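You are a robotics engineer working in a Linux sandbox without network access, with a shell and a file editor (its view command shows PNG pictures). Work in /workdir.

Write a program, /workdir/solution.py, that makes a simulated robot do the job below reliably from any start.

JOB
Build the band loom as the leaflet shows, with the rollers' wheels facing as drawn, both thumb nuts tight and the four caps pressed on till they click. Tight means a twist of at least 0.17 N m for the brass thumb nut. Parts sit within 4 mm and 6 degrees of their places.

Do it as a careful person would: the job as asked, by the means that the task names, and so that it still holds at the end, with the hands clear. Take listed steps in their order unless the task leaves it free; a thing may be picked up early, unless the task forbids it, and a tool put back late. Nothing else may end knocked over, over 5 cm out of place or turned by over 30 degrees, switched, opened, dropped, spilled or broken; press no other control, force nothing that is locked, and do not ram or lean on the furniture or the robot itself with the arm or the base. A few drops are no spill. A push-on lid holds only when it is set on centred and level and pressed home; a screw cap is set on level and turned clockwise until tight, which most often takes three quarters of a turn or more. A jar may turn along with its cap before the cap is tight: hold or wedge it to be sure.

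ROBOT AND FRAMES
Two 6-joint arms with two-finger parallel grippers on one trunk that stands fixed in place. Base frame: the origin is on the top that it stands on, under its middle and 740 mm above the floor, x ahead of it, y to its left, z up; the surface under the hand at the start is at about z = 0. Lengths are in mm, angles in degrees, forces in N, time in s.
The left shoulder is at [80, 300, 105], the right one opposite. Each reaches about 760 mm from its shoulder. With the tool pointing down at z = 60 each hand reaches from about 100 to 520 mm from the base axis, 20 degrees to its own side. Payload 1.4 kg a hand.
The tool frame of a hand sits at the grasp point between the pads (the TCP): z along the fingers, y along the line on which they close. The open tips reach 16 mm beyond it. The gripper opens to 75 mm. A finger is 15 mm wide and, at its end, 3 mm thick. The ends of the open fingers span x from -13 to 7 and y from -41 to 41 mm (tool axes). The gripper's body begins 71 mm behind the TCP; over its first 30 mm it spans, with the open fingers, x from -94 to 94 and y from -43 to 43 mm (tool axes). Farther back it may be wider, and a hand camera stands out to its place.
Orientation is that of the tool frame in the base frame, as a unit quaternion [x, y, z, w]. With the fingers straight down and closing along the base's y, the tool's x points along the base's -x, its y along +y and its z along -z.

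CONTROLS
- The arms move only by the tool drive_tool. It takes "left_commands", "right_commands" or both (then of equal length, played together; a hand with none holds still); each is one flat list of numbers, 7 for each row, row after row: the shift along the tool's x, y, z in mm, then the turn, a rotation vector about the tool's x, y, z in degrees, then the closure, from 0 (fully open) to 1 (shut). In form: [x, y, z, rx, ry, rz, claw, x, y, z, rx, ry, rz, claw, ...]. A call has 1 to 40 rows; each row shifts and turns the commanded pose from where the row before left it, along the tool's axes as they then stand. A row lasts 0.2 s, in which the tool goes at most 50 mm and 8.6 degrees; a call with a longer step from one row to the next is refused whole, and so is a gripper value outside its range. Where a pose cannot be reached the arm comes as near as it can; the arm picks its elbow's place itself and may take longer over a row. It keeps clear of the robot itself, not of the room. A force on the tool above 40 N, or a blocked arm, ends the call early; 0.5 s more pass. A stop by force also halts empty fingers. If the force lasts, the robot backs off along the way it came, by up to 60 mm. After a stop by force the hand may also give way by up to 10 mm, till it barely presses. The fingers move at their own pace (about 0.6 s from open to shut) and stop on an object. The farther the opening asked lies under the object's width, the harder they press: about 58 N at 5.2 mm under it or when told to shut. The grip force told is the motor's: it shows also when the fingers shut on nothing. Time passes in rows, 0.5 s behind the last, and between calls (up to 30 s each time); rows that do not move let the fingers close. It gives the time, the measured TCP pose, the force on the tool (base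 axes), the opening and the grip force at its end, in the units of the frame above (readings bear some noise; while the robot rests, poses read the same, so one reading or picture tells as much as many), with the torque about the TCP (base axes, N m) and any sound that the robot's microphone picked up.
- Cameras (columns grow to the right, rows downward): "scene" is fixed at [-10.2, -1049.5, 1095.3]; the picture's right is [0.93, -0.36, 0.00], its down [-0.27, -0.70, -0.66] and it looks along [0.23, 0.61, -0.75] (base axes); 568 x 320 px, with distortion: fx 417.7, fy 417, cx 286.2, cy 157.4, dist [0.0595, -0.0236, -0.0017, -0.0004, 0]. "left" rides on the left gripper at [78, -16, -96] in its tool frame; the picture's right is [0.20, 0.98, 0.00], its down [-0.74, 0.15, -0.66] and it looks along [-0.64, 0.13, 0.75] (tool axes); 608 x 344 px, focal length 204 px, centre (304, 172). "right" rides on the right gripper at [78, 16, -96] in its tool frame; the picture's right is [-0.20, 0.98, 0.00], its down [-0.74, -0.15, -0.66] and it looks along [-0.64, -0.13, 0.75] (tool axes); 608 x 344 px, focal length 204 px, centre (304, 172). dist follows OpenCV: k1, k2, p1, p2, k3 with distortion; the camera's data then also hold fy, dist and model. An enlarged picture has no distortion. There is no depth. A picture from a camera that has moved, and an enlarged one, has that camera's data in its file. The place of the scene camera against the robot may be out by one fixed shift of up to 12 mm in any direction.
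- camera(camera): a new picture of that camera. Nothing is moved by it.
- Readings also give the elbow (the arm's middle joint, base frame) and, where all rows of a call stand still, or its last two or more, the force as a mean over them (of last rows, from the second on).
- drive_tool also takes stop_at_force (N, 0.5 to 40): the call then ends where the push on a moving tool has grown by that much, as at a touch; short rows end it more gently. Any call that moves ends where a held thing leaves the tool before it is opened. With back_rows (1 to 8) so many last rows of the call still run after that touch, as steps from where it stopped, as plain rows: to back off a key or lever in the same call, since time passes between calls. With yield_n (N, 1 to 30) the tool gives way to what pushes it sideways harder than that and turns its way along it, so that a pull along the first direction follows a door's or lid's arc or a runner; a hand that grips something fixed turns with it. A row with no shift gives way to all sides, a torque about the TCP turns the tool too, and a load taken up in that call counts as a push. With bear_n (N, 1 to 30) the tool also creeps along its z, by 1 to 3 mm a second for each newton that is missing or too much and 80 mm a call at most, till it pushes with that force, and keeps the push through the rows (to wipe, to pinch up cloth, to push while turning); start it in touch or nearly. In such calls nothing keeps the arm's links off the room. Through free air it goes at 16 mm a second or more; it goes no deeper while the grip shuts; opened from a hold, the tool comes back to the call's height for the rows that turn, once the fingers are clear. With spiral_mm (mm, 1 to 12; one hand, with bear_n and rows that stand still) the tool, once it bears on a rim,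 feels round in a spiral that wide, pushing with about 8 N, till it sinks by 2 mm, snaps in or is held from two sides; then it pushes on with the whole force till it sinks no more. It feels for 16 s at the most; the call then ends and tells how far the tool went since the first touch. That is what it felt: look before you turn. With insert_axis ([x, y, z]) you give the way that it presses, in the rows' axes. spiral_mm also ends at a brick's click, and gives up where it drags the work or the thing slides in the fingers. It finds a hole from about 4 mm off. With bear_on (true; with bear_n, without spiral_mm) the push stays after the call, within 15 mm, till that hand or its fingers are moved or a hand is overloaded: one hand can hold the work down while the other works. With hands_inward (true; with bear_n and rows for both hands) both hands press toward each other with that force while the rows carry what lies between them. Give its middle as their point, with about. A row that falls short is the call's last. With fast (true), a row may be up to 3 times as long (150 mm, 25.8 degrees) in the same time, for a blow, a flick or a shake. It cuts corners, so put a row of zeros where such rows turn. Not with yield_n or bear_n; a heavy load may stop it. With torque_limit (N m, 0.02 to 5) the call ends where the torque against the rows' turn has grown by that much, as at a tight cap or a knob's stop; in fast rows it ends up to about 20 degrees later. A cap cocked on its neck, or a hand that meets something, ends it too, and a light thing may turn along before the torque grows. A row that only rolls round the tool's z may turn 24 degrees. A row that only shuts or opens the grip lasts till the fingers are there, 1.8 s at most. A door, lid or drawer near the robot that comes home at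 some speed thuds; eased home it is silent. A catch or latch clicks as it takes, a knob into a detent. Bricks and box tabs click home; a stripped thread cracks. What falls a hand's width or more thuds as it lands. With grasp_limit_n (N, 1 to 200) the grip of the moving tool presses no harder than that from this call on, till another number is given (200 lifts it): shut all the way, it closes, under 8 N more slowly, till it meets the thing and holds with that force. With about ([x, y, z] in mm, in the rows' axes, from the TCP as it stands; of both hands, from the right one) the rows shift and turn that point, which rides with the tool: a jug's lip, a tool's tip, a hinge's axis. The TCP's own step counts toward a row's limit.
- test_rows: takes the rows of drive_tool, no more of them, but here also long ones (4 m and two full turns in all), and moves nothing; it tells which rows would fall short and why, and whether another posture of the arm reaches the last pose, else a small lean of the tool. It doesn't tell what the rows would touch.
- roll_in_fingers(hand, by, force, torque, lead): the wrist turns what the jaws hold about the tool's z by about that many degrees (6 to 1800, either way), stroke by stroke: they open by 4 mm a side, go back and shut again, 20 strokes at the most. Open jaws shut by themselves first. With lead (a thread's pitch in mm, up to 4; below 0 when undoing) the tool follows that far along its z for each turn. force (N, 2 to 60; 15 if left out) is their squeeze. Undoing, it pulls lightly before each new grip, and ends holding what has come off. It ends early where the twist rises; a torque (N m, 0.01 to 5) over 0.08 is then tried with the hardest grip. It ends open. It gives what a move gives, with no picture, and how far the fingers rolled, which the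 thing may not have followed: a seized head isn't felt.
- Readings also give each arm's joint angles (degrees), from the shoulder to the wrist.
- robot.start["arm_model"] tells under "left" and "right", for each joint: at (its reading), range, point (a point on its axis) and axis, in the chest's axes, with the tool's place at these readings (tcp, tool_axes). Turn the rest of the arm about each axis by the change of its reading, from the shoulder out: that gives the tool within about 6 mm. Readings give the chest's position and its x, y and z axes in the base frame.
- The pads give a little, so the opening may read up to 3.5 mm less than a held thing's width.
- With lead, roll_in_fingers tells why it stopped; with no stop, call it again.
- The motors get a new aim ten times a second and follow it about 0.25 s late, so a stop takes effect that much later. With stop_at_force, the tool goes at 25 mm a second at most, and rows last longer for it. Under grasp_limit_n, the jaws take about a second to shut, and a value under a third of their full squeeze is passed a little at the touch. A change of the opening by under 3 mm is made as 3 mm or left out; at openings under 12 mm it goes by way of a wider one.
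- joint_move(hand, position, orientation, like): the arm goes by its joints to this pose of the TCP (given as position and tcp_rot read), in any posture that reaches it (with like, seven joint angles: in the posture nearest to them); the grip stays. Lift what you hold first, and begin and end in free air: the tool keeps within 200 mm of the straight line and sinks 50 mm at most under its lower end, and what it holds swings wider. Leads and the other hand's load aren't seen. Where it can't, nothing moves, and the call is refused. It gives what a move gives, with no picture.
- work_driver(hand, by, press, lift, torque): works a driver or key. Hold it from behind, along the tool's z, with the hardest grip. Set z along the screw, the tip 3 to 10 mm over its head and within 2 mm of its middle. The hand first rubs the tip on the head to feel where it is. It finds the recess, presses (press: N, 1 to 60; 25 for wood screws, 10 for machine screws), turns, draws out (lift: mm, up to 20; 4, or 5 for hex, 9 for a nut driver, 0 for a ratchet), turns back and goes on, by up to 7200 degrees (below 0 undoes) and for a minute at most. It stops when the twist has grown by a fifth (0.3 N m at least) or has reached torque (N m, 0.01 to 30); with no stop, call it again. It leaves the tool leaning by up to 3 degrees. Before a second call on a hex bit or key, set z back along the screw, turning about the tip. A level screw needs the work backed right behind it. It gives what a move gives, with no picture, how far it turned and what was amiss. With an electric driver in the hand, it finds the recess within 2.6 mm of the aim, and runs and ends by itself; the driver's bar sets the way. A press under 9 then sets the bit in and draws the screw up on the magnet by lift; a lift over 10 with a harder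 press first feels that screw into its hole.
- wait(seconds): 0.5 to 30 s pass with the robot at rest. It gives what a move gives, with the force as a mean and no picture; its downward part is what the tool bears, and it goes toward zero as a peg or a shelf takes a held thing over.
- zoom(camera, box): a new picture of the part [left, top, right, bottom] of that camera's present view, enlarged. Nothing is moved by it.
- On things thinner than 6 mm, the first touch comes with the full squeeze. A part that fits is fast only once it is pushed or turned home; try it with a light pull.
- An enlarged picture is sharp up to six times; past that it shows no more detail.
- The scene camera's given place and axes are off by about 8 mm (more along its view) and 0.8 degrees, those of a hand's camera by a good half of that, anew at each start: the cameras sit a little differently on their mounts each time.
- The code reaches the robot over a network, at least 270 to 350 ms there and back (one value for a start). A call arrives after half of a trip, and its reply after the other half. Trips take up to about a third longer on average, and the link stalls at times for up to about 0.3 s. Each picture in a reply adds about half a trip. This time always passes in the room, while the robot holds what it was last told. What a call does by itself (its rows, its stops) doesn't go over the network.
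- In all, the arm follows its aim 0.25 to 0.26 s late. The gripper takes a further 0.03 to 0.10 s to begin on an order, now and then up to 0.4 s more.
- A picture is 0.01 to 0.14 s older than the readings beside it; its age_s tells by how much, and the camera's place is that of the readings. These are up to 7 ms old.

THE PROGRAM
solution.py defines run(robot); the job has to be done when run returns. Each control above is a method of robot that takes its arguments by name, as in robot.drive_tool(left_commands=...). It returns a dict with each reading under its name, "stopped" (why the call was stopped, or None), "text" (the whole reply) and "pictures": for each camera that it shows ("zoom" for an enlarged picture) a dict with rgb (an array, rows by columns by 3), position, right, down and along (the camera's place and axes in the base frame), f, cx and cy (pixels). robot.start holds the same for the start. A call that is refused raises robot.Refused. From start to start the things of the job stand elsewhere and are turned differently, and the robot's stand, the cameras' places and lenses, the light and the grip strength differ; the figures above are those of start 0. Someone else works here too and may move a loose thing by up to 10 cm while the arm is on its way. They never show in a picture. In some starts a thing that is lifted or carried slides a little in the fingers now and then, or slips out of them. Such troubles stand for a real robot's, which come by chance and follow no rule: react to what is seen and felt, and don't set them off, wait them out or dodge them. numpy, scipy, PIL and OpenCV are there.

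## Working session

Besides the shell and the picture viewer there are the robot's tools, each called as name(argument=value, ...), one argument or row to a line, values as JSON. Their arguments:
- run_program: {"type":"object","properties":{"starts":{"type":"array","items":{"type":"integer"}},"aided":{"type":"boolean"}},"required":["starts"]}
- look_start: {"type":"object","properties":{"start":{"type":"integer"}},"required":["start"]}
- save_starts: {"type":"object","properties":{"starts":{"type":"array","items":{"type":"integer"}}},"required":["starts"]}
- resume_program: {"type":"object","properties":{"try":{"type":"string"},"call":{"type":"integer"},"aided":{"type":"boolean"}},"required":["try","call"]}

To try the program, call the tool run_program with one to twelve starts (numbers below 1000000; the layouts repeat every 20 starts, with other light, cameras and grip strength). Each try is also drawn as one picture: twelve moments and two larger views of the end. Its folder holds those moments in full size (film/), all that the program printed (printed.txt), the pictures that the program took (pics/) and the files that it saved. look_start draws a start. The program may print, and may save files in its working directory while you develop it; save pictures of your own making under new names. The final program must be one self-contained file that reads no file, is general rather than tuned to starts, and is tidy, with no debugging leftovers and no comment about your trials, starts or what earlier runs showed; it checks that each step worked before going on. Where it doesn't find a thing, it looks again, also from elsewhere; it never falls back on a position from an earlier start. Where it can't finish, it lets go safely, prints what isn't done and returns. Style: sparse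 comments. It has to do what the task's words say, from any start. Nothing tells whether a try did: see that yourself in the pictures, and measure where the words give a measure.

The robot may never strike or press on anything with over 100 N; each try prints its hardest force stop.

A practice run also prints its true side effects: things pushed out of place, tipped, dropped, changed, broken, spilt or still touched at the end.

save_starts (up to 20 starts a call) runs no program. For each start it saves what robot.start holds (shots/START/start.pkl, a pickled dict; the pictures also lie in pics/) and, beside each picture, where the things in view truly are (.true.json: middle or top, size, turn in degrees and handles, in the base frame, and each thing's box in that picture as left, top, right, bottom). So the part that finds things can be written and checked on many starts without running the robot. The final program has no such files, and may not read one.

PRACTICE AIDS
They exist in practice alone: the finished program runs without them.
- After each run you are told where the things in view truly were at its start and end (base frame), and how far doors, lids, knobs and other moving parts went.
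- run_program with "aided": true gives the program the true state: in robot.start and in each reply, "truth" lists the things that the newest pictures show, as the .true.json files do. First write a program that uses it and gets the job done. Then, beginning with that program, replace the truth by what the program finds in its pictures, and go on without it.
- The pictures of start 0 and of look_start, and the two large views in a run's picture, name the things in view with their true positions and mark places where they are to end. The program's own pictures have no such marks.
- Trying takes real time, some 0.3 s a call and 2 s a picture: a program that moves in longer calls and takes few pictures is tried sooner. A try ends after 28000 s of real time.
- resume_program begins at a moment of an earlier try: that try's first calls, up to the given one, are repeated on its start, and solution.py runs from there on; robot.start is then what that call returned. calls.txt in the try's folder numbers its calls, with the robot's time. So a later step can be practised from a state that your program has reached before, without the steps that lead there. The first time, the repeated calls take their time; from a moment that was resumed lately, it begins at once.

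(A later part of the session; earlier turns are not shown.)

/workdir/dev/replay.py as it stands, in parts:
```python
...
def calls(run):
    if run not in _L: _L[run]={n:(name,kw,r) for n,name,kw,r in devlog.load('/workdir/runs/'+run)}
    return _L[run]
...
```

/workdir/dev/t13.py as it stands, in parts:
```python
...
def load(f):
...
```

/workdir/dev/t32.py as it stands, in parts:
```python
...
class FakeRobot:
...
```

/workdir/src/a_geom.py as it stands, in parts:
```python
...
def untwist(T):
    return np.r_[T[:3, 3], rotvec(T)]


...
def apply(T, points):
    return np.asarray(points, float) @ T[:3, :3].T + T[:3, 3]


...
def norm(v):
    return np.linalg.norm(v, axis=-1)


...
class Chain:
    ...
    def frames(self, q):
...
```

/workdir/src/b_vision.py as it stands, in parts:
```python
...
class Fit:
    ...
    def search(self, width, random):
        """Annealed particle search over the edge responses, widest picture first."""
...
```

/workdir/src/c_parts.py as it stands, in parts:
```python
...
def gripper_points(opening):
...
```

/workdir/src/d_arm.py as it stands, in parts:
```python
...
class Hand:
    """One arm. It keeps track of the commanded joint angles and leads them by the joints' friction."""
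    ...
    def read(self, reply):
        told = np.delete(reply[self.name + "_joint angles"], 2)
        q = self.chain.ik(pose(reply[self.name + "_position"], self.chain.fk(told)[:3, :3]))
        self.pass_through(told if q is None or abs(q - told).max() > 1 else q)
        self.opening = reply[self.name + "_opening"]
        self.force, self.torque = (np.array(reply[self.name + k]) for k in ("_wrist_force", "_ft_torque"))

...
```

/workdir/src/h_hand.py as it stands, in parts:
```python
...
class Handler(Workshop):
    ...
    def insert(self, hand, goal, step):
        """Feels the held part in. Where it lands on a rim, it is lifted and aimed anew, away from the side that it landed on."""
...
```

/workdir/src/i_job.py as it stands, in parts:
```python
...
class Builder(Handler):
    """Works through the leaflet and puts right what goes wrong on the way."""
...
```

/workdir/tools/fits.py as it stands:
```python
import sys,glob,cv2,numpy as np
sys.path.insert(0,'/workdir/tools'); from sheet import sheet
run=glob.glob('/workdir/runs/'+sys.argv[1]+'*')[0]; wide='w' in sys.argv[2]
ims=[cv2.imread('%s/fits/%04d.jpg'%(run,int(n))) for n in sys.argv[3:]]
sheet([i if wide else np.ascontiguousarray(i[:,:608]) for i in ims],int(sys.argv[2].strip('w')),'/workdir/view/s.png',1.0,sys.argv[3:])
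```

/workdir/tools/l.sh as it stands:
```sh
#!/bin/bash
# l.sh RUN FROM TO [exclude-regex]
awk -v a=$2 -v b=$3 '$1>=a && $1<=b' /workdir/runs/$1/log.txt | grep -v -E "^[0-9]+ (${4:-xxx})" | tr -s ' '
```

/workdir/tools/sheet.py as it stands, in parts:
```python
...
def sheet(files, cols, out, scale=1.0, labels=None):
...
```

```bash
cd /workdir && cat > dev/c.py <<'E'
"""c.py RUN FROM TO : short view of calls"""
exec(open('/workdir/dev/replay.py').read())
run,a,b=sys.argv[1],int(sys.argv[2]),int(sys.argv[3])
L=calls(run)
for n in range(a,b+1):
    if n not in L: continue
    name,kw,r=L[n]
    if name in('zoom','camera'): continue
    h=kw.get('hand') or ('left' if 'left_commands' in kw else 'right')
    if not isinstance(r,dict) or h+'_position' not in r: print(n,name,str(r)[:200]); continue
    extra=[l for l in r['text'].split('\n') if not l.startswith(('left','right','chest','time'))]
    rows=len(kw.get(h+'_commands',[]))//7
    print(n,name[:5],h[0],rows,np.array(r[h+'_position']).round(),np.delete(r[h+'_joint angles'],2).round(1),'F',np.round(r[h+'_wrist_force']),'o',r[h+'_opening'],' '.join(extra)[:int(os.environ.get('W',170))])
E
python3 dev/c.py 029_start1 484 499; echo; python3 dev/c.py 029_start7 121 130; echo;  python3 dev/c.py 029_start6 723 728; echo; python3 dev/c.py 029_start18 380 385; python3 -c "
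import pickle;s=pickle.load(open('shots/0/start.pkl','rb'));print(s['arm_model']['right']['range'])"
```

```text
484 drive l 1 [258. 207.  61.] [ 28.5 -11.  127.9  59.   80.1 -71. ] F [-1. -0.  0.] o 11.2 
485 drive l 4 [258. 208. 100.] [ 28.3 -12.5 120.1  68.2  80.2 -71.1] F [-1.  1. -3.] o 11.2 
488 joint l 0 [258. 208. 100.] [ 28.3 -12.5 120.1  68.2  80.2 -71.1] F [ 0.  0. -1.] o 11.2 
489 drive l 14 [376.  10. 125.] [ 43.7  34.6  58.1  77.6  81.8 -47.8] F [ 5. -5.  5.] o 10.8 stops so far: 1, the hardest at 40 N stopped in row 14 (left hand): the force on the tool passed its limit at 40 N (the readings are from after the stop); the commanded p
490 drive l 2 [376.  10. 125.] [ 43.6  34.6  58.2  77.6  81.8 -47.8] F [ 4. -4.  4.] o 10.8 stops so far: 1, the hardest at 40 N
491 drive l 5 [376.  13. 185.] [ 43.4  28.4  54.8  79.3  81.8 -47.7] F [ 4. -5.  4.] o 10.8 stops so far: 1, the hardest at 40 N
492 drive r 2 [ 231. -472.  224.] [-44.5 -17.5  97.8  72.6  91.2   0.9] F [-2.  0. -2.] o 40.8 stops so far: 1, the hardest at 40 N
493 joint l 0 [376.  13. 185.] [ 43.4  28.4  54.8  79.3  81.8 -47.7] F [-1.  1. -2.] o 10.8 stops so far: 1, the hardest at 40 N
494 drive l 16 [156. -18. 104.] [  76.2    5.9  102.6   66.5   81.5 -105.2] F [ 4. -3.  9.] o 10.8 stops so far: 1, the hardest at 40 N
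497 drive l 11 [171. -17.  98.] [  68.3    9.1  100.    69.8   71.9 -114. ] F [ 3.  1. 22.] o 10.8 stops so far: 1, the hardest at 40 N
498 drive l 11 [173. -17. 101.] [  68.2    8.1  100.7   68.8   72.  -114. ] F [0. 1. 4.] o 10.8 stops so far: 2, the hardest at 40 N stopped in row 10 (left hand): the force on the tool passed its limit at 40 N (the readings are from after the stop); the commanded p
499 drive l 2 [173. -18. 101.] [  68.2    8.1  100.7   68.8   72.  -114. ] F [-0.  0.  4.] o 10.8 stops so far: 2, the hardest at 40 N

122 joint r 0 [283. -65. 118.] [42.6 14.4 89.2 72.3 92.8 42.7] F [-1.  1. -3.] o 38.1 
123 drive r 15 [ 192. -279.   93.] [ -2.9 -29.3 132.8  74.5  93.6  61.4] F [-3. -1. -2.] o 74.9 stops so far: 1 stopped in row 13 (right hand): the arm was blocked (arm near the robot's body); the commanded pose is now the measured one
124 drive l 2 [234. 473. 225.] [-45.  -17.5  97.6  72.   90.1   0.4] F [1. 1. 3.] o 74.9 stops so far: 1
125 drive r 2 [ 192. -279.   94.] [ -2.8 -29.3 132.8  74.4  93.6  61.4] F [-2. -2. -2.] o 74.9 stops so far: 1
126 drive r 1 [ 192. -278.   94.] [ -2.8 -29.3 132.8  74.4  93.6  61.4] F [-3. -1. -3.] o 74.9 stops so far: 1
127 drive r 3 [ 197. -278.  124.] [ -2.4 -28.  125.1  80.5  93.6  61.3] F [-3. -1. -4.] o 74.9 stops so far: 1
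128 joint r 0 [ 195. -278.  125.] [ -2.5 -28.  124.9  81.   93.6  61.3] F [ 1. -2.  1.] o 74.9 stops so far: 1
129 drive r 5 [ 176. -288.  101.] [ -8.7 -34.9 133.6  78.6  93.3  63.8] F [2. 0. 3.] o 74.9 stops so far: 1
130 drive l 2 [233. 473. 225.] [-44.9 -17.5  97.7  72.1  90.1   0.3] F [-2. -0. -2.] o 74.9 stops so far: 1

724 joint l 0 [ 287. -181.  134.] [ 61.3  35.   62.2  46.5  73.  -24.6] F [ 2. -5.  2.] o 28.2 
725 drive l 28 [233. 473. 227.] [-44.9 -17.9  97.4  72.1  90.2  -0.2] F [2. 1. 2.] o 28.2 
726 joint r 0 [ 229. -473.  223.] [-45.2 -18.4  98.7  71.7  90.6   0.1] F [ 1. -2.  1.] o 28.2 
727 drive r 8 [ 220. -337.  113.] [-15.7 -36.3 132.3  62.   85.2  -8. ] F [ 3. -2.  3.] o 75.1 
728 drive l 2 [233. 473. 227.] [-44.9 -17.9  97.4  72.1  90.2   0. ] F [-2. -2. -3.] o 28.2 

380 drive l 3 [358.  40. 126.] [41.  29.7 65.6 77.9 99.6 40.7] F [-0.  2. -2.] o 40.7 
381 joint l 0 [359.  39. 129.] [41.1 29.8 65.  78.1 99.6 40.8] F [-1.  2. -3.] o 40.7 
382 drive l 17 [232. 471. 224.] [-45.1 -18.3  98.3  72.   89.7  -0.3] F [ 1. -0.  1.] o 40.7 
383 joint r 0 [ 229. -471.  225.] [-45.5 -18.8  98.7  71.9  89.4  -0.9] F [-0.  1.  0.] o 41.6 
384 drive r 9 [ 218. -344.  101.] [-14.2 -31.6 132.2  61.8  89.9  -4.5] F [ 3. -2.  4.] o 75.1 
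385 drive l 2 [230. 470. 224.] [-45.  -18.4  98.5  72.   89.8  -0.3] F [ 1. -1.  1.] o 40.7 
[[-148.0, 173.0], [-88.0, 118.0], [0.0, 0.0], [2.0, 175.0], [-88.0, 88.0], [2.0, 178.0], [-118.0, 118.0]]
```

```bash
cd /workdir && W=600 python3 dev/c.py 029_start6 727 727; W=600 python3 dev/c.py 029_start18 384 384;  W=600 python3 dev/c.py 029_start7 129 129; python3 - <<'E'
exec(open('/workdir/dev/replay.py').read())
for run,n in (('029_start6',727),('029_start18',384),('029_start7',129),('029_start7',123),('029_start1',489)):
    print(calls(run)[n][2]['text'][:60].replace('\n','|'), [l for l in calls(run)[n][2]['text'].split('\n') if 'reach' in l or 'short' in l])
E
python3 tools/fits.py 029_start1 2w 487 496 505 514 523 2>&1 | tail -1; ls runs/029_start1/ runs/029_start1/film | head -60 | tr '\n' ' '
```

```text
727 drive r 8 [ 220. -337.  113.] [-15.7 -36.3 132.3  62.   85.2  -8. ] F [ 3. -2.  3.] o 75.1 
384 drive r 9 [ 218. -344.  101.] [-14.2 -31.6 132.2  61.8  89.9  -4.5] F [ 3. -2.  4.] o 75.1 
129 drive r 5 [ 176. -288.  101.] [ -8.7 -34.9 133.6  78.6  93.3  63.8] F [2. 0. 3.] o 74.9 stops so far: 1
time: 1248.6|left_position: [232.3, 472.5, 226.8]|left_tcp_r ["right hand out of reach, approached as far as the arm can: row 8 (row 8: the arm would meet the robot's body; short by 18.0 mm and 4.0 degrees)"]
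time: 663.7|left_position: [230.4, 470.6, 223.7]|left_tcp_ro ["right hand out of reach, approached as far as the arm can: row 7 (row 7: the arm would meet the robot's body; short by 15.0 mm and 3.0 degrees)"]
time: 248.6|left_position: [233.6, 472.9, 224.9]|left_tcp_ro ["right hand out of reach, approached as far as the arm can: row 2 (row 2: the arm would meet the robot's body; short by 4.0 mm and 1.0 degrees)"]
time: 240.7|left_position: [233.7, 473.4, 225.4]|left_tcp_ro []
time: 955.8|left_position: [376.4, 9.7, 125.3]|left_tcp_rot: []
AttributeError: 'NoneType' object has no attribute 'shape'
runs/029_start1/: c124.pkl c299.pkl c468.pkl c489.pkl c498.pkl c507.pkl c516.pkl c527.pkl c530.pkl c81.pkl calls.txt film film.png fits log.pkl log.txt pics printed.txt solution.py  runs/029_start1/film: 00_0s.png 01_24s.png 02_69s.png 03_105s.png 04_190s.png 05_235s.png 06_329s.png 07_420s.png 08_585s.png 09_731s.png 10_970s.png 11_1037s.png 
```

View /workdir/view/s.png

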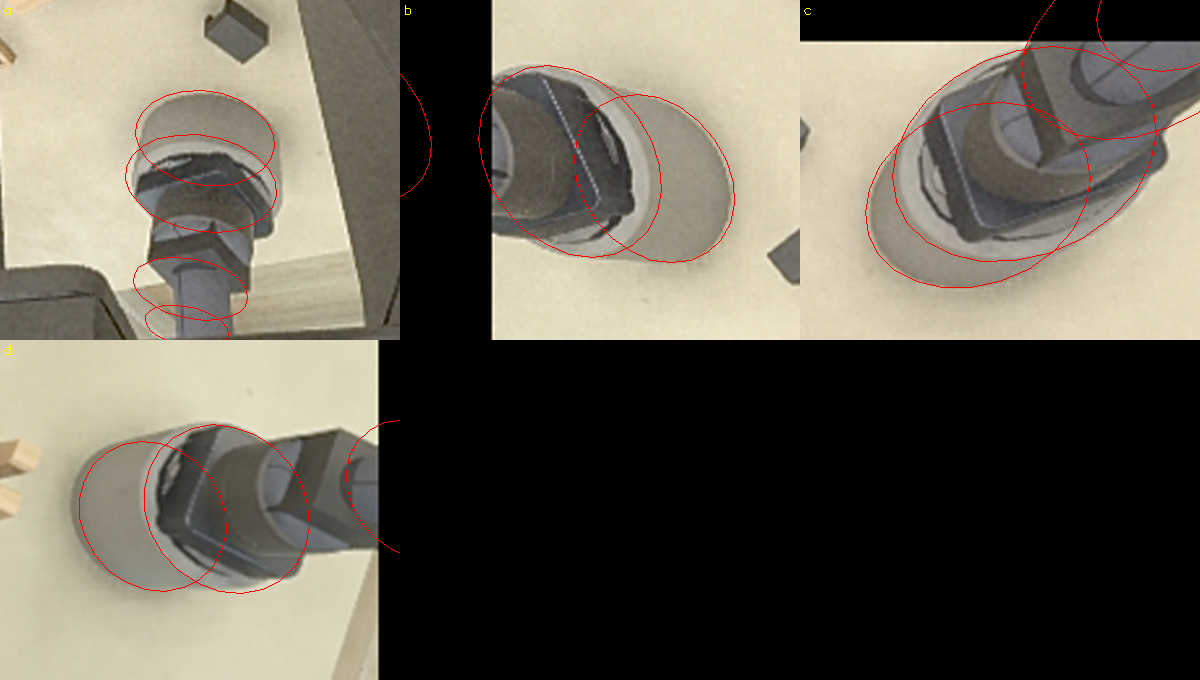

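```bash
cd /workdir && cat tools/fits.py; ls runs/029_start1/fits | tail -8; python3 tools/fits.py 029_start1 2w 487 496 505 523 2>&1 | tail -3
```

```text
import sys,glob,cv2,numpy as np
sys.path.insert(0,'/workdir/tools'); from sheet import sheet
run=glob.glob('/workdir/runs/'+sys.argv[1]+'*')[0]; wide='w' in sys.argv[2]
ims=[cv2.imread('%s/fits/%04d.jpg'%(run,int(n))) for n in sys.argv[3:]]
sheet([i if wide else np.ascontiguousarray(i[:,:608]) for i in ims],int(sys.argv[2].strip('w')),'/workdir/view/s.png',1.0,sys.argv[3:])
0441.jpg
0474.jpg
0478.jpg
0487.jpg
0496.jpg
0505.jpg
0514.jpg
0523.jpg
    h=max(i.shape[0] for i in ims); w=max(i.shape[1] for i in ims)
          ^^^^^^^
AttributeError: 'NoneType' object has no attribute 'shape'
```

```bash
cd /workdir && sed -i "s#glob.glob('/workdir/runs/'+sys.argv\[1\]+'\*')\[0\]#sorted(glob.glob('/workdir/runs/'+sys.argv[1]+'*'))[0]#" tools/fits.py && python3 tools/fits.py 029_start1 1w 487 496 523 2>&1 | tail -3
```

```text
(no output)
```

View /workdir/view/s.png

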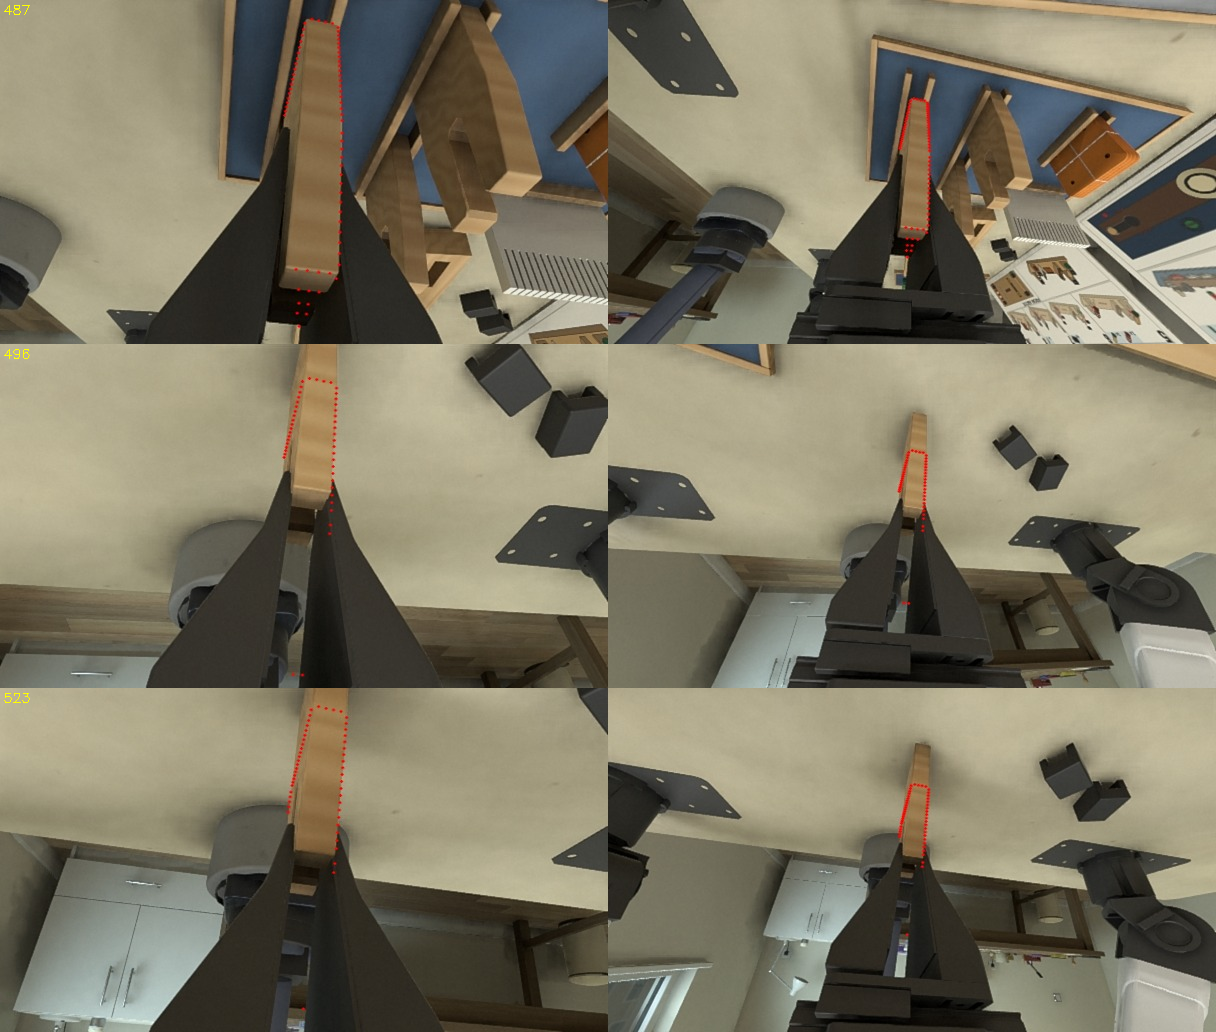

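```bash
cd /workdir && cat > solution.py <<'E'
exec(open('/workdir/dev/rt.py').read())
import re
def run(robot):
    out=[]; rnd=np.random.default_rng(0)
    for name in ('right','left'):
      h=Hand(robot,name)
      r=robot.drive_tool(**{name+'_commands':[0,0,0,0,0,0,0]}); h.read(r)
      for k in range(260 if name=='right' else 60):
        q=rnd.uniform((-70,-45,0,15,50,-115),(80,25,0,87,130,115)); 
        qs=[np.r_[q[:2],a,q[3:]] for a in np.arange(100,160,1.5)]
        if h.chain.fk(qs[20])[2,3]<-20 or h.chain.fk(qs[20])[2,3]>220: continue
        rows,T=[],h.chain.fk(h.q)
        for p in qs:
            step,T=inv(T)@h.chain.fk(p),h.chain.fk(p); rows+=[*untwist(step).round(4).tolist(),0.0]
        try: t=robot.test_rows(**{name+'_commands':rows})['text']
        except robot.Refused as e: t='REFUSED '+str(e)
        out.append((name,q,t))
    pickle.dump(out,open('out.pkl','wb'))
    print(len(out)); print(out[0][2][:700])
E
```

```text
(no output)
```

run_program(
  starts=[2],
)

```text
start 2: the program ran to its end; ended at 84 s after 262 calls; force stops 0; side effects: none; picture: runs/030_start2/film.png
truly, at the start (base frame, mm): notched loom post middle [269.0, 171.0, 54.0], turned -94.0 degrees; notched loom post middle [334.0, 166.0, 54.0], turned -94.0 degrees; notched loom post middle [263.0, 89.0, 54.0], turned -94.0 degrees; notched loom post middle [328.0, 84.0, 54.0], turned -94.0 degrees; green cloth roller middle [326.0, -438.0, 30.0], turned -90.0 degrees; red warp roller middle [326.0, -510.0, 30.0], turned -90.0 degrees; white warp comb middle [437.0, 69.0, 47.0], turned -94.0 degrees; orange card pack middle [433.0, 153.0, 37.0], turned -94.0 degrees; brown clamp bar middle [600.0, -568.0, 6.0], turned 112.0 degrees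; black post cap middle [469.0, -248.0, 10.0], turned 132.0 degrees; black post cap middle [492.0, -338.0, 10.0], turned 32.0 degrees; black post cap middle [451.0, -158.0, 10.0], turned -84.0 degrees; black post cap middle [497.0, -77.0, 10.0], turned 4.0 degrees; brass thumb nut middle [241.0, -610.0, 7.0], turned 29.0 degrees; brass thumb nut middle [199.0, -522.0, 7.0], turned 27.0 degrees; wooden top ring middle [442.0, 330.0, 22.0], turned -90.0 degrees
truly, at the end (base frame, mm): notched loom post middle [269.0, 171.0, 54.0], turned -94.0 degrees; notched loom post middle [334.0, 166.0, 54.0], turned -94.0 degrees; notched loom post middle [263.0, 89.0, 54.0], turned -94.0 degrees; notched loom post middle [328.0, 84.0, 54.0], turned -94.0 degrees; green cloth roller middle [326.0, -438.0, 30.0], turned -90.0 degrees; red warp roller middle [326.0, -510.0, 30.0], turned -90.0 degrees; white warp comb middle [437.0, 69.0, 47.0], turned -94.0 degrees; orange card pack middle [433.0, 153.0, 37.0], turned -94.0 degrees; brown clamp bar middle [600.0, -568.0, 6.0], turned 112.0 degrees; black post cap middle [469.0, -248.0, 10.0], turned 132.0 degrees; black post cap middle [492.0, -338.0, 10.0], turned 32.0 degrees; black post cap middle [451.0, -158.0, 10.0], turned -84.0 degrees; black post cap middle [497.0, -77.0, 10.0], turned 4.0 degrees; brass thumb nut middle [241.0, -610.0, 7.0], turned 29.0 degrees; brass thumb nut middle [199.0, -522.0, 7.0], turned 27.0 degrees; wooden top ring middle [442.0, 330.0, 22.0], turned -90.0 degrees
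260
right hand would fall short: row 1, 26, 27, 28, 29, 30, 31, 32, 33, 34, 35, 36, 37, 38, 39, 40 (row 1: joint 4 at its end (1 is at the shoulder); short by 30.0 mm and 105.0 degrees; no clear posture reaches the last pose from here)
```

```bash
cd /workdir && cat > dev/t40.py <<'E'
exec(open('/workdir/dev/replay.py').read())
import re
out=pickle.load(open('runs/030_start2/out.pkl','rb'))
D=[]
for name,q,t in out:
    m=re.search(r'row ([\d, ]+) \(',t)
    rows=[int(x) for x in m.group(1).split(',')] if m else []
    why=re.search(r'\(row \d+: ([^;]*)',t)
    k=41
    while k-1 in rows: k-=1
    D.append((name,q,100+1.5*(k-1),len(rows)-(41-k),why.group(1)[:22] if why else ''))
D.sort(key=lambda d:d[1][3])
for d in D[::4]: print(d[0][0],d[1].round(),d[2],d[3],d[4])
pickle.dump(D,open('view/self.pkl','wb'))
E
python3 dev/t40.py
```

```text
r [ 45. -22.   0.  15. 101. -46.] 160.0 0 
r [ 26. -21.   0.  17.  95.  82.] 160.0 0 
r [ 69. -22.   0.  17. 106. -90.] 160.0 0 
r [-63.   1.   0.  19.  52.  17.] 160.0 0 
r [38.  0.  0. 20. 70. 17.] 149.5 0 the arm would meet the
r [ -16.  -16.    0.   23.   83. -115.] 160.0 0 
r [-27.   9.   0.  24.  71.  85.] 160.0 0 
l [ 73. -30.   0.  27.  76. -39.] 160.0 0 
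r [ 53. -28.   0.  28.  88. -85.] 160.0 0 
r [ 77.  -4.   0.  29. 104. -70.] 160.0 0 
r [-36.   4.   0.  29. 128.  39.] 157.0 0 the arm would meet the
l [-34. -37.   0.  31.  64.  16.] 160.0 0 
r [  53.   -4.    0.   33.   56. -111.] 100.0 0 joint 4 at its end (1 
l [ 55. -14.   0.  35.  85. -84.] 158.5 0 the arm would meet the
r [ 74. -34.   0.  37. 101. -53.] 158.5 0 the arm would meet the
r [ 36.  10.   0.  38. 114. -63.] 160.0 0 
l [-17. -32.   0.  39.  55. -75.] 160.0 0 
l [  3. -37.   0.  40. 117.  -7.] 145.0 0 the arm would meet the
r [ 42. -34.   0.  41. 123.  58.] 160.0 0 
r [ 15. -24.   0.  41.  69. -95.] 160.0 0 
r [-58. -18.   0.  42.  51.  75.] 160.0 0 
r [ 58. -36.   0.  43. 113.  -8.] 142.0 0 the arm would meet the
r [ 79.  10.   0.  45. 120. -95.] 151.0 0 the arm would meet the
r [-48.   7.   0.  46.  61.  38.] 157.0 0 the arm would meet the
l [  10.  -12.    0.   48.  101. -113.] 158.5 0 the arm would meet the
r [ 31. -23.   0.  48.  91.  67.] 157.0 0 the arm would meet the
r [-57. -22.   0.  49. 122.  -9.] 142.0 0 the arm would meet the
l [-46. -17.   0.  51. 116.  -1.] 139.0 0 the arm would meet the
r [-47. -31.   0.  52.  66.  64.] 158.5 0 the arm would meet the
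r [48. -6.  0. 55. 51. 49.] 148.0 0 the arm would meet the
r [-43.   9.   0.  56.  65.  61.] 152.5 0 the arm would meet the
r [ 66. -24.   0.  56.  78. -10.] 136.0 0 the arm would meet the
r [-11.  19.   0.  57.  66.   6.] 148.0 0 the arm would meet the
r [ 74. -19.   0.  58. 118. -82.] 146.5 0 the arm would meet the
r [ 51. -13.   0.  58. 113. -72.] 148.0 0 the arm would meet the
r [-4. 25.  0. 60. 66. 43.] 145.0 0 the arm would meet the
r [  67.  -34.    0.   62.  110. -103.] 148.0 0 the arm would meet the
r [-69.   5.   0.  62. 105.  20.] 139.0 0 the arm would meet the
l [-60.   8.   0.  64.  72.  79.] 139.0 0 the arm would meet the
r [-49. -31.   0.  65. 129. -94.] 149.5 10 joint 4 at its end (1 
r [63. 17.  0. 66. 86. 69.] 131.5 0 the arm would meet the
l [ -5. -43.   0.  66.  59. 113.] 146.5 0 the arm would meet the
r [-43. -18.   0.  67.  57. -24.] 133.0 0 the arm would meet the
r [  9. -12.   0.  69.  59. -58.] 142.0 0 the arm would meet the
l [-42.  17.   0.  70. 121. -45.] 136.0 0 the arm would meet the
l [-52. -29.   0.  71.  86. 108.] 140.5 0 the arm would meet the
l [ 16. -37.   0.  72.  80.  98.] 140.5 0 the arm would meet the
r [-56.  -4.   0.  73.  89. 112.] 140.5 0 the arm would meet the
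r [-48.  23.   0.  74.  88. -62.] 128.5 0 the arm would meet the
r [-44. -10.   0.  75.  88.  13.] 134.5 0 the arm would meet the
r [ 21. -39.   0.  76.  73.   5.] 139.0 0 the arm would meet the
r [-33.   9.   0.  76.  61.  57.] 143.5 0 the arm would meet the
r [ 59. -13.   0.  76. 115. -84.] 139.0 0 the arm would meet the
r [ 69.  23.   0.  77. 128. 105.] 140.5 0 the arm would meet the
r [  70.  -18.    0.   78.  122. -104.] 140.5 0 the arm would meet the
r [ 19. -21.   0.  79.  68.  28.] 137.5 0 the arm would meet the
l [ 58. -15.   0.  79.  57. 108.] 142.0 7 joint 4 at its end (1 
l [ 73.  24.   0.  80.  79. -52.] 118.0 0 the arm would meet the
r [-26.   6.   0.  81. 111. -26.] 136.0 0 the arm would meet the
l [ 59.   9.   0.  82. 119. -26.] 137.5 0 the arm would meet the
l [ 76.   8.   0.  83. 117. -13.] 136.0 0 the arm would meet the
l [-69.   8.   0.  83. 124. -18.] 136.0 0 the arm would meet the
r [66.  4.  0. 85. 77. 75.] 136.0 0 the arm would meet the
r [ 15. -43.   0.  85.  56. -82.] 137.5 0 the arm would meet the
r [-56. -45.   0.  86.  71.  76.] 136.0 0 the arm would meet the
```

```bash
cd /workdir && grep -n "def gripper_shape" -A32 src/c_parts.py; grep -n "def mast_shape" -A8 src/c_parts.py; cat > dev/t41.py <<'E'
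exec(open('/workdir/dev/t32.py').read().split("if __name__")[0])
w=Builder(FakeRobot(2)); D=pickle.load(open('view/self.pkl','rb'))
def seg(P,a,b):
    t=np.clip((P-a)@(b-a)/((b-a)@(b-a)),0,1); return norm(P-a-t[:,None]*(b-a))
G=gripper_points(75)
print(w.right.chain.links)
for name,q,lim,_,why in sorted(D,key=lambda d:d[1][5]*(1 if d[0]=='right' else -1))[::3]:
    if 'meet' not in why: continue
    h=w.hands[name=='right']; q=q.copy(); q[2]=lim-0.75
    J,T=h.chain.frames(q); P=apply(T,G)
    a,b=seg(P,J[1],J[2]),seg(P,J[0],J[1]-(J[1]-J[0])*(1,1,0))
    print(name[0],q.round(),'upper %.0f'%a.min(),G[a.argmin()].round(),'foot %.0f'%b.min(),G[b.argmin()].round(),'mast %.0f'%norm(P[:,:2]).min(),'wrist %.0f'%seg(J[4:5],J[1],J[2])[0],'z %.0f'%T[2,3])
E
python3 dev/t41.py
```

```text
113:def gripper_shape(opening):
114-    shape = Shape().solid(block((-94, 8), (-43, 43), (-101, -68)))
115-    for s, k in itertools.product((1, -1), range(3)):
116-        shape.solid([(x, s * (opening / 2 + y), z) for z, back, thick in FINGER[k:k + 2] for x in (back, 6.5)
117-                     for y in (0, thick)])
118-    return shape
119-
120-
121-@functools.lru_cache(200)
122-def gripper_points(opening):
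123-    points = [block(np.linspace(-94, 94, 9), np.linspace(-43, 43, 5), (-71,)),
124-              block((-94, 94), (-43, 0, 43), (-101, -130)), block((-94, -44, 6), (-45, 45), (-150, -190))]
125-    for z in (15, 8, 0, -10, -20, -31, -42, -54):
126-        back, thick = (np.interp(-z, -FINGER[:, 0], FINGER[:, k]) for k in (1, 2))
127-        ys = np.outer((1, -1), (opening / 2, opening / 2 + thick)).ravel()
128-        points.append(block(np.linspace(back, 7, 2 + int(-back / 9)), ys, (z,)))
129-    return np.concatenate(points)
46:def mast_shape():
47-    """The robot's own trunk; only its foot has edges to look for."""
48-    shape = Shape(4.0).rod(50, 0, 42)
49-    for radius, high in ((54, 58), (38, 125), (24, 900)):
50-        shape.solid([(x, y, z) for x, y in circle(radius, 12) for z in (43, high)])
51-    return shape
52-
53-
54-def post_shape():
[[  20.      0.    104.8 ]
 [  -0.01    0.    264.04]
 [ 245.02   -0.     59.99]
 [   0.     -0.    -73.93]
 [ -43.98   -0.   -166.35]]
l [ 20. -18. 156.  47.  72. 114.] upper 58 [ -94.   43. -130.] foot 71 [-94.  43. -71.] mast 171 wrist 124 z -6
l [-52. -29. 140.  71.  86. 108.] upper 52 [-68.  62. -54.] foot 71 [-68.  62. -54.] mast 367 wrist 166 z 69
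r [  67.  -34.  147.   62.  110. -103.] upper 61 [-68.  62. -54.] foot 78 [-68.  62. -54.] mast 144 wrist 147 z 69
l [ 16. -37. 140.  72.  80.  98.] upper 51 [-68.  62. -54.] foot 69 [-68.  62. -54.] mast 168 wrist 165 z 92
r [ 79.  10. 150.  45. 120. -95.] upper 100 [ -94.   43. -130.] foot 80 [-68.  62. -54.] mast 95 wrist 154 z -23
r [ -4. -41. 137.  81.  98. -92.] upper 45 [-57.  58. -42.] foot 60 [-57.  58. -42.] mast 278 wrist 167 z 107
r [ 73.   5. 135.  83. 114. -87.] upper 55 [-68.  62. -54.] foot 78 [-68.  62. -54.] mast 98 wrist 169 z 68
r [-57.  -4. 134.  72.  97. -85.] upper 81 [-49.  62. -54.] foot 101 [-48.  58. -42.] mast 398 wrist 186 z 43
r [ 59. -13. 138.  76. 115. -84.] upper 56 [-68.  62. -54.] foot 74 [-68.  62. -54.] mast 157 wrist 166 z 80
r [ 74. -19. 146.  58. 118. -82.] upper 83 [-68.  62. -54.] foot 96 [-68.  62. -54.] mast 110 wrist 158 z 57
r [-69. -16. 147.  53. 104. -80.] upper 88 [-40.  62. -54.] foot 97 [-49.  62. -54.] mast 402 wrist 157 z 20
r [ 59. -28. 149.  63. 107. -77.] upper 52 [-49.  62. -54.] foot 66 [-49.  62. -54.] mast 166 wrist 139 z 45
r [ 62.  -9. 128.  87.  75. -73.] upper 47 [ 7. 42.  8.] foot 64 [ 7. 40. 15.] mast 138 wrist 189 z 84
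r [ 51. -13. 147.  58. 113. -72.] upper 75 [-40.  62. -54.] foot 84 [-49.  62. -54.] mast 180 wrist 151 z 32
r [-43.  10. 141.  56. 102. -69.] upper 96 [ -2.  62. -54.] foot 96 [-20.  58. -42.] mast 386 wrist 179 z -17
r [-30.  21. 140.  70.  52. -61.] upper 24 [ 94.  43. -71.] foot 29 [ 94.  43. -71.] mast 273 wrist 167 z 13
r [  9. -12. 141.  69.  59. -58.] upper 24 [ 70.  43. -71.] foot 40 [ 94.  43. -71.] mast 236 wrist 162 z 39
r [ 38. -11. 146.  71. 116. -55.] upper 45 [-30.  62. -54.] foot 60 [-30.  62. -54.] mast 204 wrist 143 z 59
r [ 34.  -4. 150.  52.  87. -49.] upper 59 [ 47.  43. -71.] foot 49 [ 7. 43.  0.] mast 212 wrist 145 z -22
l [ -1.   9. 150.  43. 124.  41.] upper 38 [  94.   43. -130.] foot 12 [ 94.  43. -71.] mast 255 wrist 156 z -40
r [-49. -44. 140.  70.  99. -40.] upper 43 [  7.  62. -54.] foot 61 [  7.  62. -54.] mast 328 wrist 168 z 95
r [ 34. -22. 143.  64.  79. -39.] upper 25 [ 70.  43. -71.] foot 38 [ 94.  43. -71.] mast 198 wrist 163 z 37
r [-43. -12. 156.  16.  80. -38.] upper 91 [  94.   43. -130.] foot 82 [  94.   43. -130.] mast 388 wrist 164 z -40
l [ 10. -35. 146.  71. 109.  37.] upper 12 [ 70.  43. -71.] foot 15 [ 70.  43. -71.] mast 210 wrist 143 z 52
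r [ 78.  14. 125.  79. 101. -33.] upper 71 [ 94.  43. -71.] foot 89 [ 7. 40. 15.] mast 57 wrist 206 z 55
r [ 76. -40. 141.  49.  60. -31.] upper 36 [  94.   43. -101.] foot 55 [  94.   43. -101.] mast 91 wrist 187 z 100
r [ 24.  -6. 146.  68. 125. -24.] upper 38 [  94.   43. -130.] foot 58 [  7.  62. -54.] mast 260 wrist 147 z 61
r [-57.   1. 143.  42.  67. -21.] upper 44 [  94.   43. -130.] foot 63 [  94.   43. -101.] mast 353 wrist 190 z -21
r [-57. -22. 141.  49. 122.  -9.] upper 38 [  94.   43. -101.] foot 56 [  94.   43. -101.] mast 351 wrist 187 z 67
r [-31. -35. 132.  78. 120.  -5.] upper 25 [ 94.  43. -71.] foot 66 [ 94.  43. -71.] mast 292 wrist 185 z 131
r [-48. -39. 131.  77. 121.   2.] upper 22 [ 94.  43. -71.] foot 55 [ 94.  43. -71.] mast 288 wrist 190 z 141
r [  4.   2. 158.  18. 127.   5.] upper 59 [  94.  -43. -130.] foot 39 [  94.    0. -130.] mast 293 wrist 154 z -51
r [-11.  19. 147.  57.  66.   6.] upper 5 [  94.  -43. -101.] foot 14 [ 94. -43. -71.] mast 227 wrist 153 z -3
r [ 12. -19. 158.  16.  63.   9.] upper 66 [  94.    0. -130.] foot 60 [  94.  -43. -130.] mast 219 wrist 157 z -7
r [ 63. -29. 150.  36.  97.  12.] upper 28 [  94.  -43. -130.] foot 46 [  94.  -43. -130.] mast 142 wrist 166 z 23
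r [ 62. -10. 158.  33.  75.  14.] upper 26 [  94.  -43. -130.] foot 9 [  94.  -43. -130.] mast 121 wrist 134 z -41
r [ -4.   9. 155.  28.  74.  17.] upper 36 [  94.  -43. -130.] foot 25 [  94.  -43. -101.] mast 226 wrist 155 z -69
r [-69.   5. 138.  62. 105.  20.] upper 19 [ 94. -22. -71.] foot 40 [ 94. -22. -71.] mast 344 wrist 182 z 9
r [ 48. -44. 150.  58.  58.  21.] upper 27 [  94.  -43. -130.] foot 49 [  94.  -43. -101.] mast 122 wrist 139 z 74
r [ 31.   8. 146.  60.  83.  26.] upper 24 [ 70. -43. -71.] foot 25 [  7. -40.  15.] mast 186 wrist 155 z -2
r [ 36.   4. 131.  75.  76.  28.] upper 57 [ 94. -43. -71.] foot 81 [  7. -40.  15.] mast 158 wrist 193 z 58
r [ 22. -18. 134.  86. 105.  35.] upper 17 [ 70. -43. -71.] foot 60 [  7. -38.  15.] mast 200 wrist 172 z 92
r [ 69. -16. 149.  59. 103.  37.] upper 20 [ 70. -43. -71.] foot 21 [ 70. -43. -71.] mast 145 wrist 144 z 6
l [ -9. -27. 128.  85.  96. -38.] upper 45 [  7. -40.  15.] foot 64 [  7. -40.  15.] mast 320 wrist 190 z 121
r [-36.   4. 156.  29. 128.  39.] upper 63 [  94.  -43. -130.] foot 20 [  94.  -43. -101.] mast 311 wrist 147 z -56
r [-16.  -5. 158.  41. 101.  40.] upper 53 [  94.  -43. -130.] foot 25 [ 70. -43. -71.] mast 250 wrist 125 z -51
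l [ 40.  -6. 152.  40.  51. -44.] upper 48 [  94.  -43. -130.] foot 33 [ 94. -43. -71.] mast 151 wrist 154 z -19
r [ 22.  21. 143.  54.  68.  47.] upper 88 [  7. -62. -54.] foot 76 [  7. -62. -54.] mast 157 wrist 174 z -18
r [ -8.   6. 140.  82.  59.  53.] upper 46 [-59. -62. -54.] foot 63 [-57. -58. -42.] mast 223 wrist 155 z 85
r [-65. -36. 152.  64. 129.  59.] upper 28 [ 47. -43. -71.] foot 15 [ 70. -43. -71.] mast 301 wrist 125 z 38
r [ 67. -12. 138.  66.  74.  62.] upper 78 [ -2. -62. -54.] foot 96 [ -2. -62. -54.] mast 89 wrist 178 z 52
r [-47. -31. 158.  52.  66.  64.] upper 63 [   6.  -45. -150.] foot 67 [-30. -62. -54.] mast 282 wrist 112 z 23
r [  2.  -7. 158.  48.  54.  71.] upper 69 [ -44.  -45. -150.] foot 59 [-68. -62. -54.] mast 183 wrist 117 z 13
l [-56.   3. 138.  74.  64. -74.] upper 48 [  7. -62. -54.] foot 63 [  7. -40.  15.] mast 334 wrist 168 z 25
r [ 66.   4. 135.  85.  77.  75.] upper 44 [-47. -53. -31.] foot 63 [-37. -48. -20.] mast 63 wrist 168 z 66
r [ 60.  -9. 155.  34.  67.  80.] upper 102 [ -44.  -45. -150.] foot 108 [-59. -62. -54.] mast 56 wrist 147 z -15
r [79. 19. 99. 74. 57. 95.] upper 214 [ -44.  -45. -190.] foot 256 [-68. -62. -54.] mast 1 wrist 261 z 103
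r [ 21.  -9. 147.  62.  70. 100.] upper 59 [-68. -62. -54.] foot 67 [-68. -62. -54.] mast 157 wrist 147 z 18
l [ -20.   21.  140.   78.   58. -106.] upper 47 [  7. -62. -54.] foot 46 [  7. -48. -20.] mast 273 wrist 159 z 5
r [-53. -11. 131.  82. 118. 108.] upper 77 [ -2. -58. -42.] foot 96 [ -2. -58. -42.] mast 392 wrist 185 z 66
r [-56.  -4. 140.  73.  89. 112.] upper 47 [-68. -62. -54.] foot 67 [-68. -62. -54.] mast 361 wrist 164 z 18
```

```bash
cd /workdir && ls runs/029_start2/pics | head -50 | tr '\n' ' '; python3 - <<'E'
import cv2,sys
sys.path.insert(0,'tools'); from sheet import sheet
ims=[cv2.resize(cv2.imread(f),None,fx=1.4,fy=1.4) for f in ('runs/029_start2/film/00_0s.png','runs/029_start12/film/00_0s.png')]
print(ims[0].shape)
sheet(ims,1,'view/s.png',1.0,['2','12'])
E
```

```text
000_left.json 000_left.png 000_right.json 000_right.png 000_scene.json 000_scene.png 004_zoom.json 004_zoom.png 005_left.json 005_left.png 008_zoom.json 008_zoom.png 009_right.json 009_right.png 013_right.json 013_right.png 017_right.json 017_right.png 021_right.json 021_right.png 026_right.json 026_right.png 029_right.json 029_right.png 033_right.json 033_right.png 037_right.json 037_right.png 041_right.json 041_right.png 044_right.json 044_right.png 049_right.json 049_right.png 052_right.json 052_right.png 056_right.json 056_right.png 060_right.json 060_right.png 067_left.json 067_left.png 071_left.json 071_left.png 074_left.json 074_left.png 078_left.json 078_left.png 081_left.json 081_left.png (560, 896, 3)
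```

View /workdir/view/s.png

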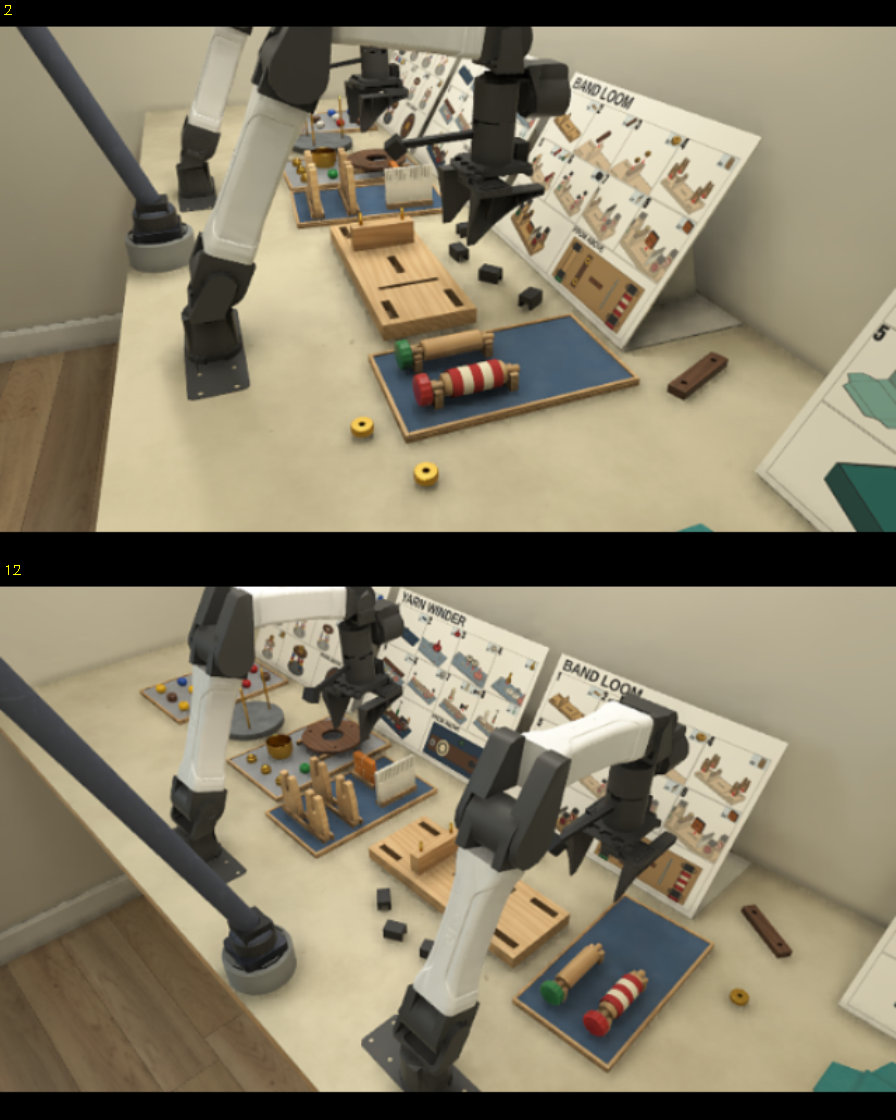

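```bash
cd /workdir && tools/l.sh 029_start0 860 900 "sight|  sink|off|steer" | cut -c1-260; echo ...; tools/l.sh 029_start0 1040 1066 "sight|  sink|off|steer" | cut -c1-260; for s in 9 5 0 6; do echo "== $s"; grep -E "DONE|plan" runs/029_start$s/log.txt | sed -E 's/ +/ /g; s/plan [a-z ]+\[[^]]*\]//; s/DONE //' | tr '\n' ' ' | tr -d "'" | cut -c1-1100; echo; done
```

```text
862 part red roller 0.82 192 1.0 [ 0.3 -0.39 -0.25 -0.08 0. -0.06]
868 shut 30.6 [ 0.06 -0.55 -1.03 0.08 -0.2 0.07]
869 TROUBLE stopped in row 4 (right hand): the held thing left the tool; the commanded pose is now the measured one
885 detect red roller [(0.82, array([ 368., -501., 28.])), (0.3, array([ 402., -497., 29.]))]
885 plan red roller [ 368. -501. 28.] ('right', 'final', 4.4, 10, 32)
889 part red roller 0.8 196 1.0 [-0.42 -3.78 1.27 -0.51 0.06 -1.88]
893 part red roller 0.78 190 1.0 [ 0.19 -0.42 -0.25 0.12 0. -0.06]
900 shut 30.6 [0.07 0.44 0.68 0.06 0.05 0.05]
...
1040 press 11 [ 0.3 0.4 11.8] False
1041 press 14 [-0.3 0.1 14.3] False
1042 press 17 [ 0. -0.9 17. ] True
1047 fitted cap 1.0 85 [134.91 45.74 99.46 -0.02 -0.29 0.04]
1047 DONE cap
1047 plan cap [ 491. -604. 11.] ('right', 'final', -1.9, 24, 22)
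1051 part cap 0.01 117 0.0 [-2.64 3.8 0.61 0.01 -0.06 0.23]
1051 part cap 0.26 112 -0.0 [ 11.23 27.25 -1.22 0.11 0.34 -24.18]
1051 TROUBLE the cap is not where it was
1064 detect cap [(0.77, array([ 471., -653., 8.])), (0.32, array([ 420., -728., 11.]))]
1064 plan cap [ 471. -653. 8.] None
1064 TROUBLE no cap is within reach
1066 plan cap [ 471. -653. 8.] None
1066 TROUBLE no cap is within reach
== 9
90  (right, final, 4.1, 8, 22) 124 bar 124  (right, final, 3.7, 8, 25) 320 nut 320  (right, final, 5.0, 0, 25) 485 nut 485  (left, final, 4.4, 8, 12) 525 post 525  (left, final, 5.0, 0, 12) 564 post 564  (left, array([150., 0.]), -0.0, 0, 12) 592  (right, final, 5.0, 0, 12) 630 post 630  (left, final, 0.5, 40, 12) 673 post 673  (right, final, 2.7, 25, 26) 717 green roller 717  (right, final, 4.4, 10, 32) 754 red roller 754  (right, final, 2.6, 24, 22) 790 cap 790  (right, final, 3.1, 16, 22) 831 cap 831  (right, final, 4.2, 0, 22) 872 cap 872  (right, final, 4.8, 0, 22) 911 cap 911  (left, final, 2.6, 48, 8) 980 comb 980  (left, final, 3.7, 16, 12) 1018 card pack 

== 5
84  (right, final, 1.7, 16, 22) 132 bar 132  (left, final, 2.2, 24, 25) 279 nut 279  (right, final, 2.2, 16, 25) 440 nut 440  (left, final, 5.0, 0, 12) 480 post 480  (left, final, 4.9, 0, 12) 520 post 520  (left, final, 1.7, 32, 12) 570 post 570  (left, final, 3.6, 16, 12) 605 post 605  (right, array([150., -60.]), -0.8, 0, 26) 634  (left, final, 4.2, 10, 26) 685 green roller 685  (right, final, 4.3, 8, 32) 734 red roller 734  (left, final, -2.4, 8, 32) 778 cap 778  (left, final, 3.5, 8, 22) 815 cap 815  (right, final, 3.1, 16, 22) 858 cap 858  (right, final, 3.3, 16, 22) 902 cap 902  (left, final, 10.6, 16, 8) 943 comb 943  (left, final, 4.4, 8, 12) 982 card pack 

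== 0
76  (right, final, 4.4, 8, 22) 151 bar 151  (right, final, 2.5, 16, 25) 453 nut 453  (right, final, 0.6, 32, 25) 607 nut 607  (left, final, 0.7, 16, 12) 648 post 648  (left, final, 4.4, 8, 12) 691 post 691  (right, final, 1.9, 8, 12) 730 post 730  (left, array([150., 0.]), -0.0, 0, 12) 761  (right, final, 5.0, 0, 12) 813 post 813  (right, final, 3.6, 17, 26) 854 green roller 854  (right, final, 4.4, 9, 32) 885  (right, final, 4.4, 10, 32) 927 red roller 927  (right, final, 2.5, 24, 22) 969 cap 969  (right, final, 3.5, 16, 22) 1009 cap 1009  (right, final, -3.0, 16, 32) 1047 cap 1047  (right, final, -1.9, 24, 22) 1064  None 1066  None 1068  None 1070  None 1072  None 

== 6
87  (right, final, 3.2, 8, 22) 127 bar 127  (right, final, 2.4, 8, 25) 354 nut 354  (right, final, 5.0, 0, 25) 513 nut 513  (left, final, 4.4, 8, 12) 552 post 552  (left, final, 4.4, 8, 12) 594 post 594  (left, array([170., 0.]), -0.1, 0, 12) 621  (right, final, 5.0, 0, 12) 662 post 662  (left, final, 0.4, 40, 12) 723 post 723  (right, final, 2.8, 24, 26) 
```

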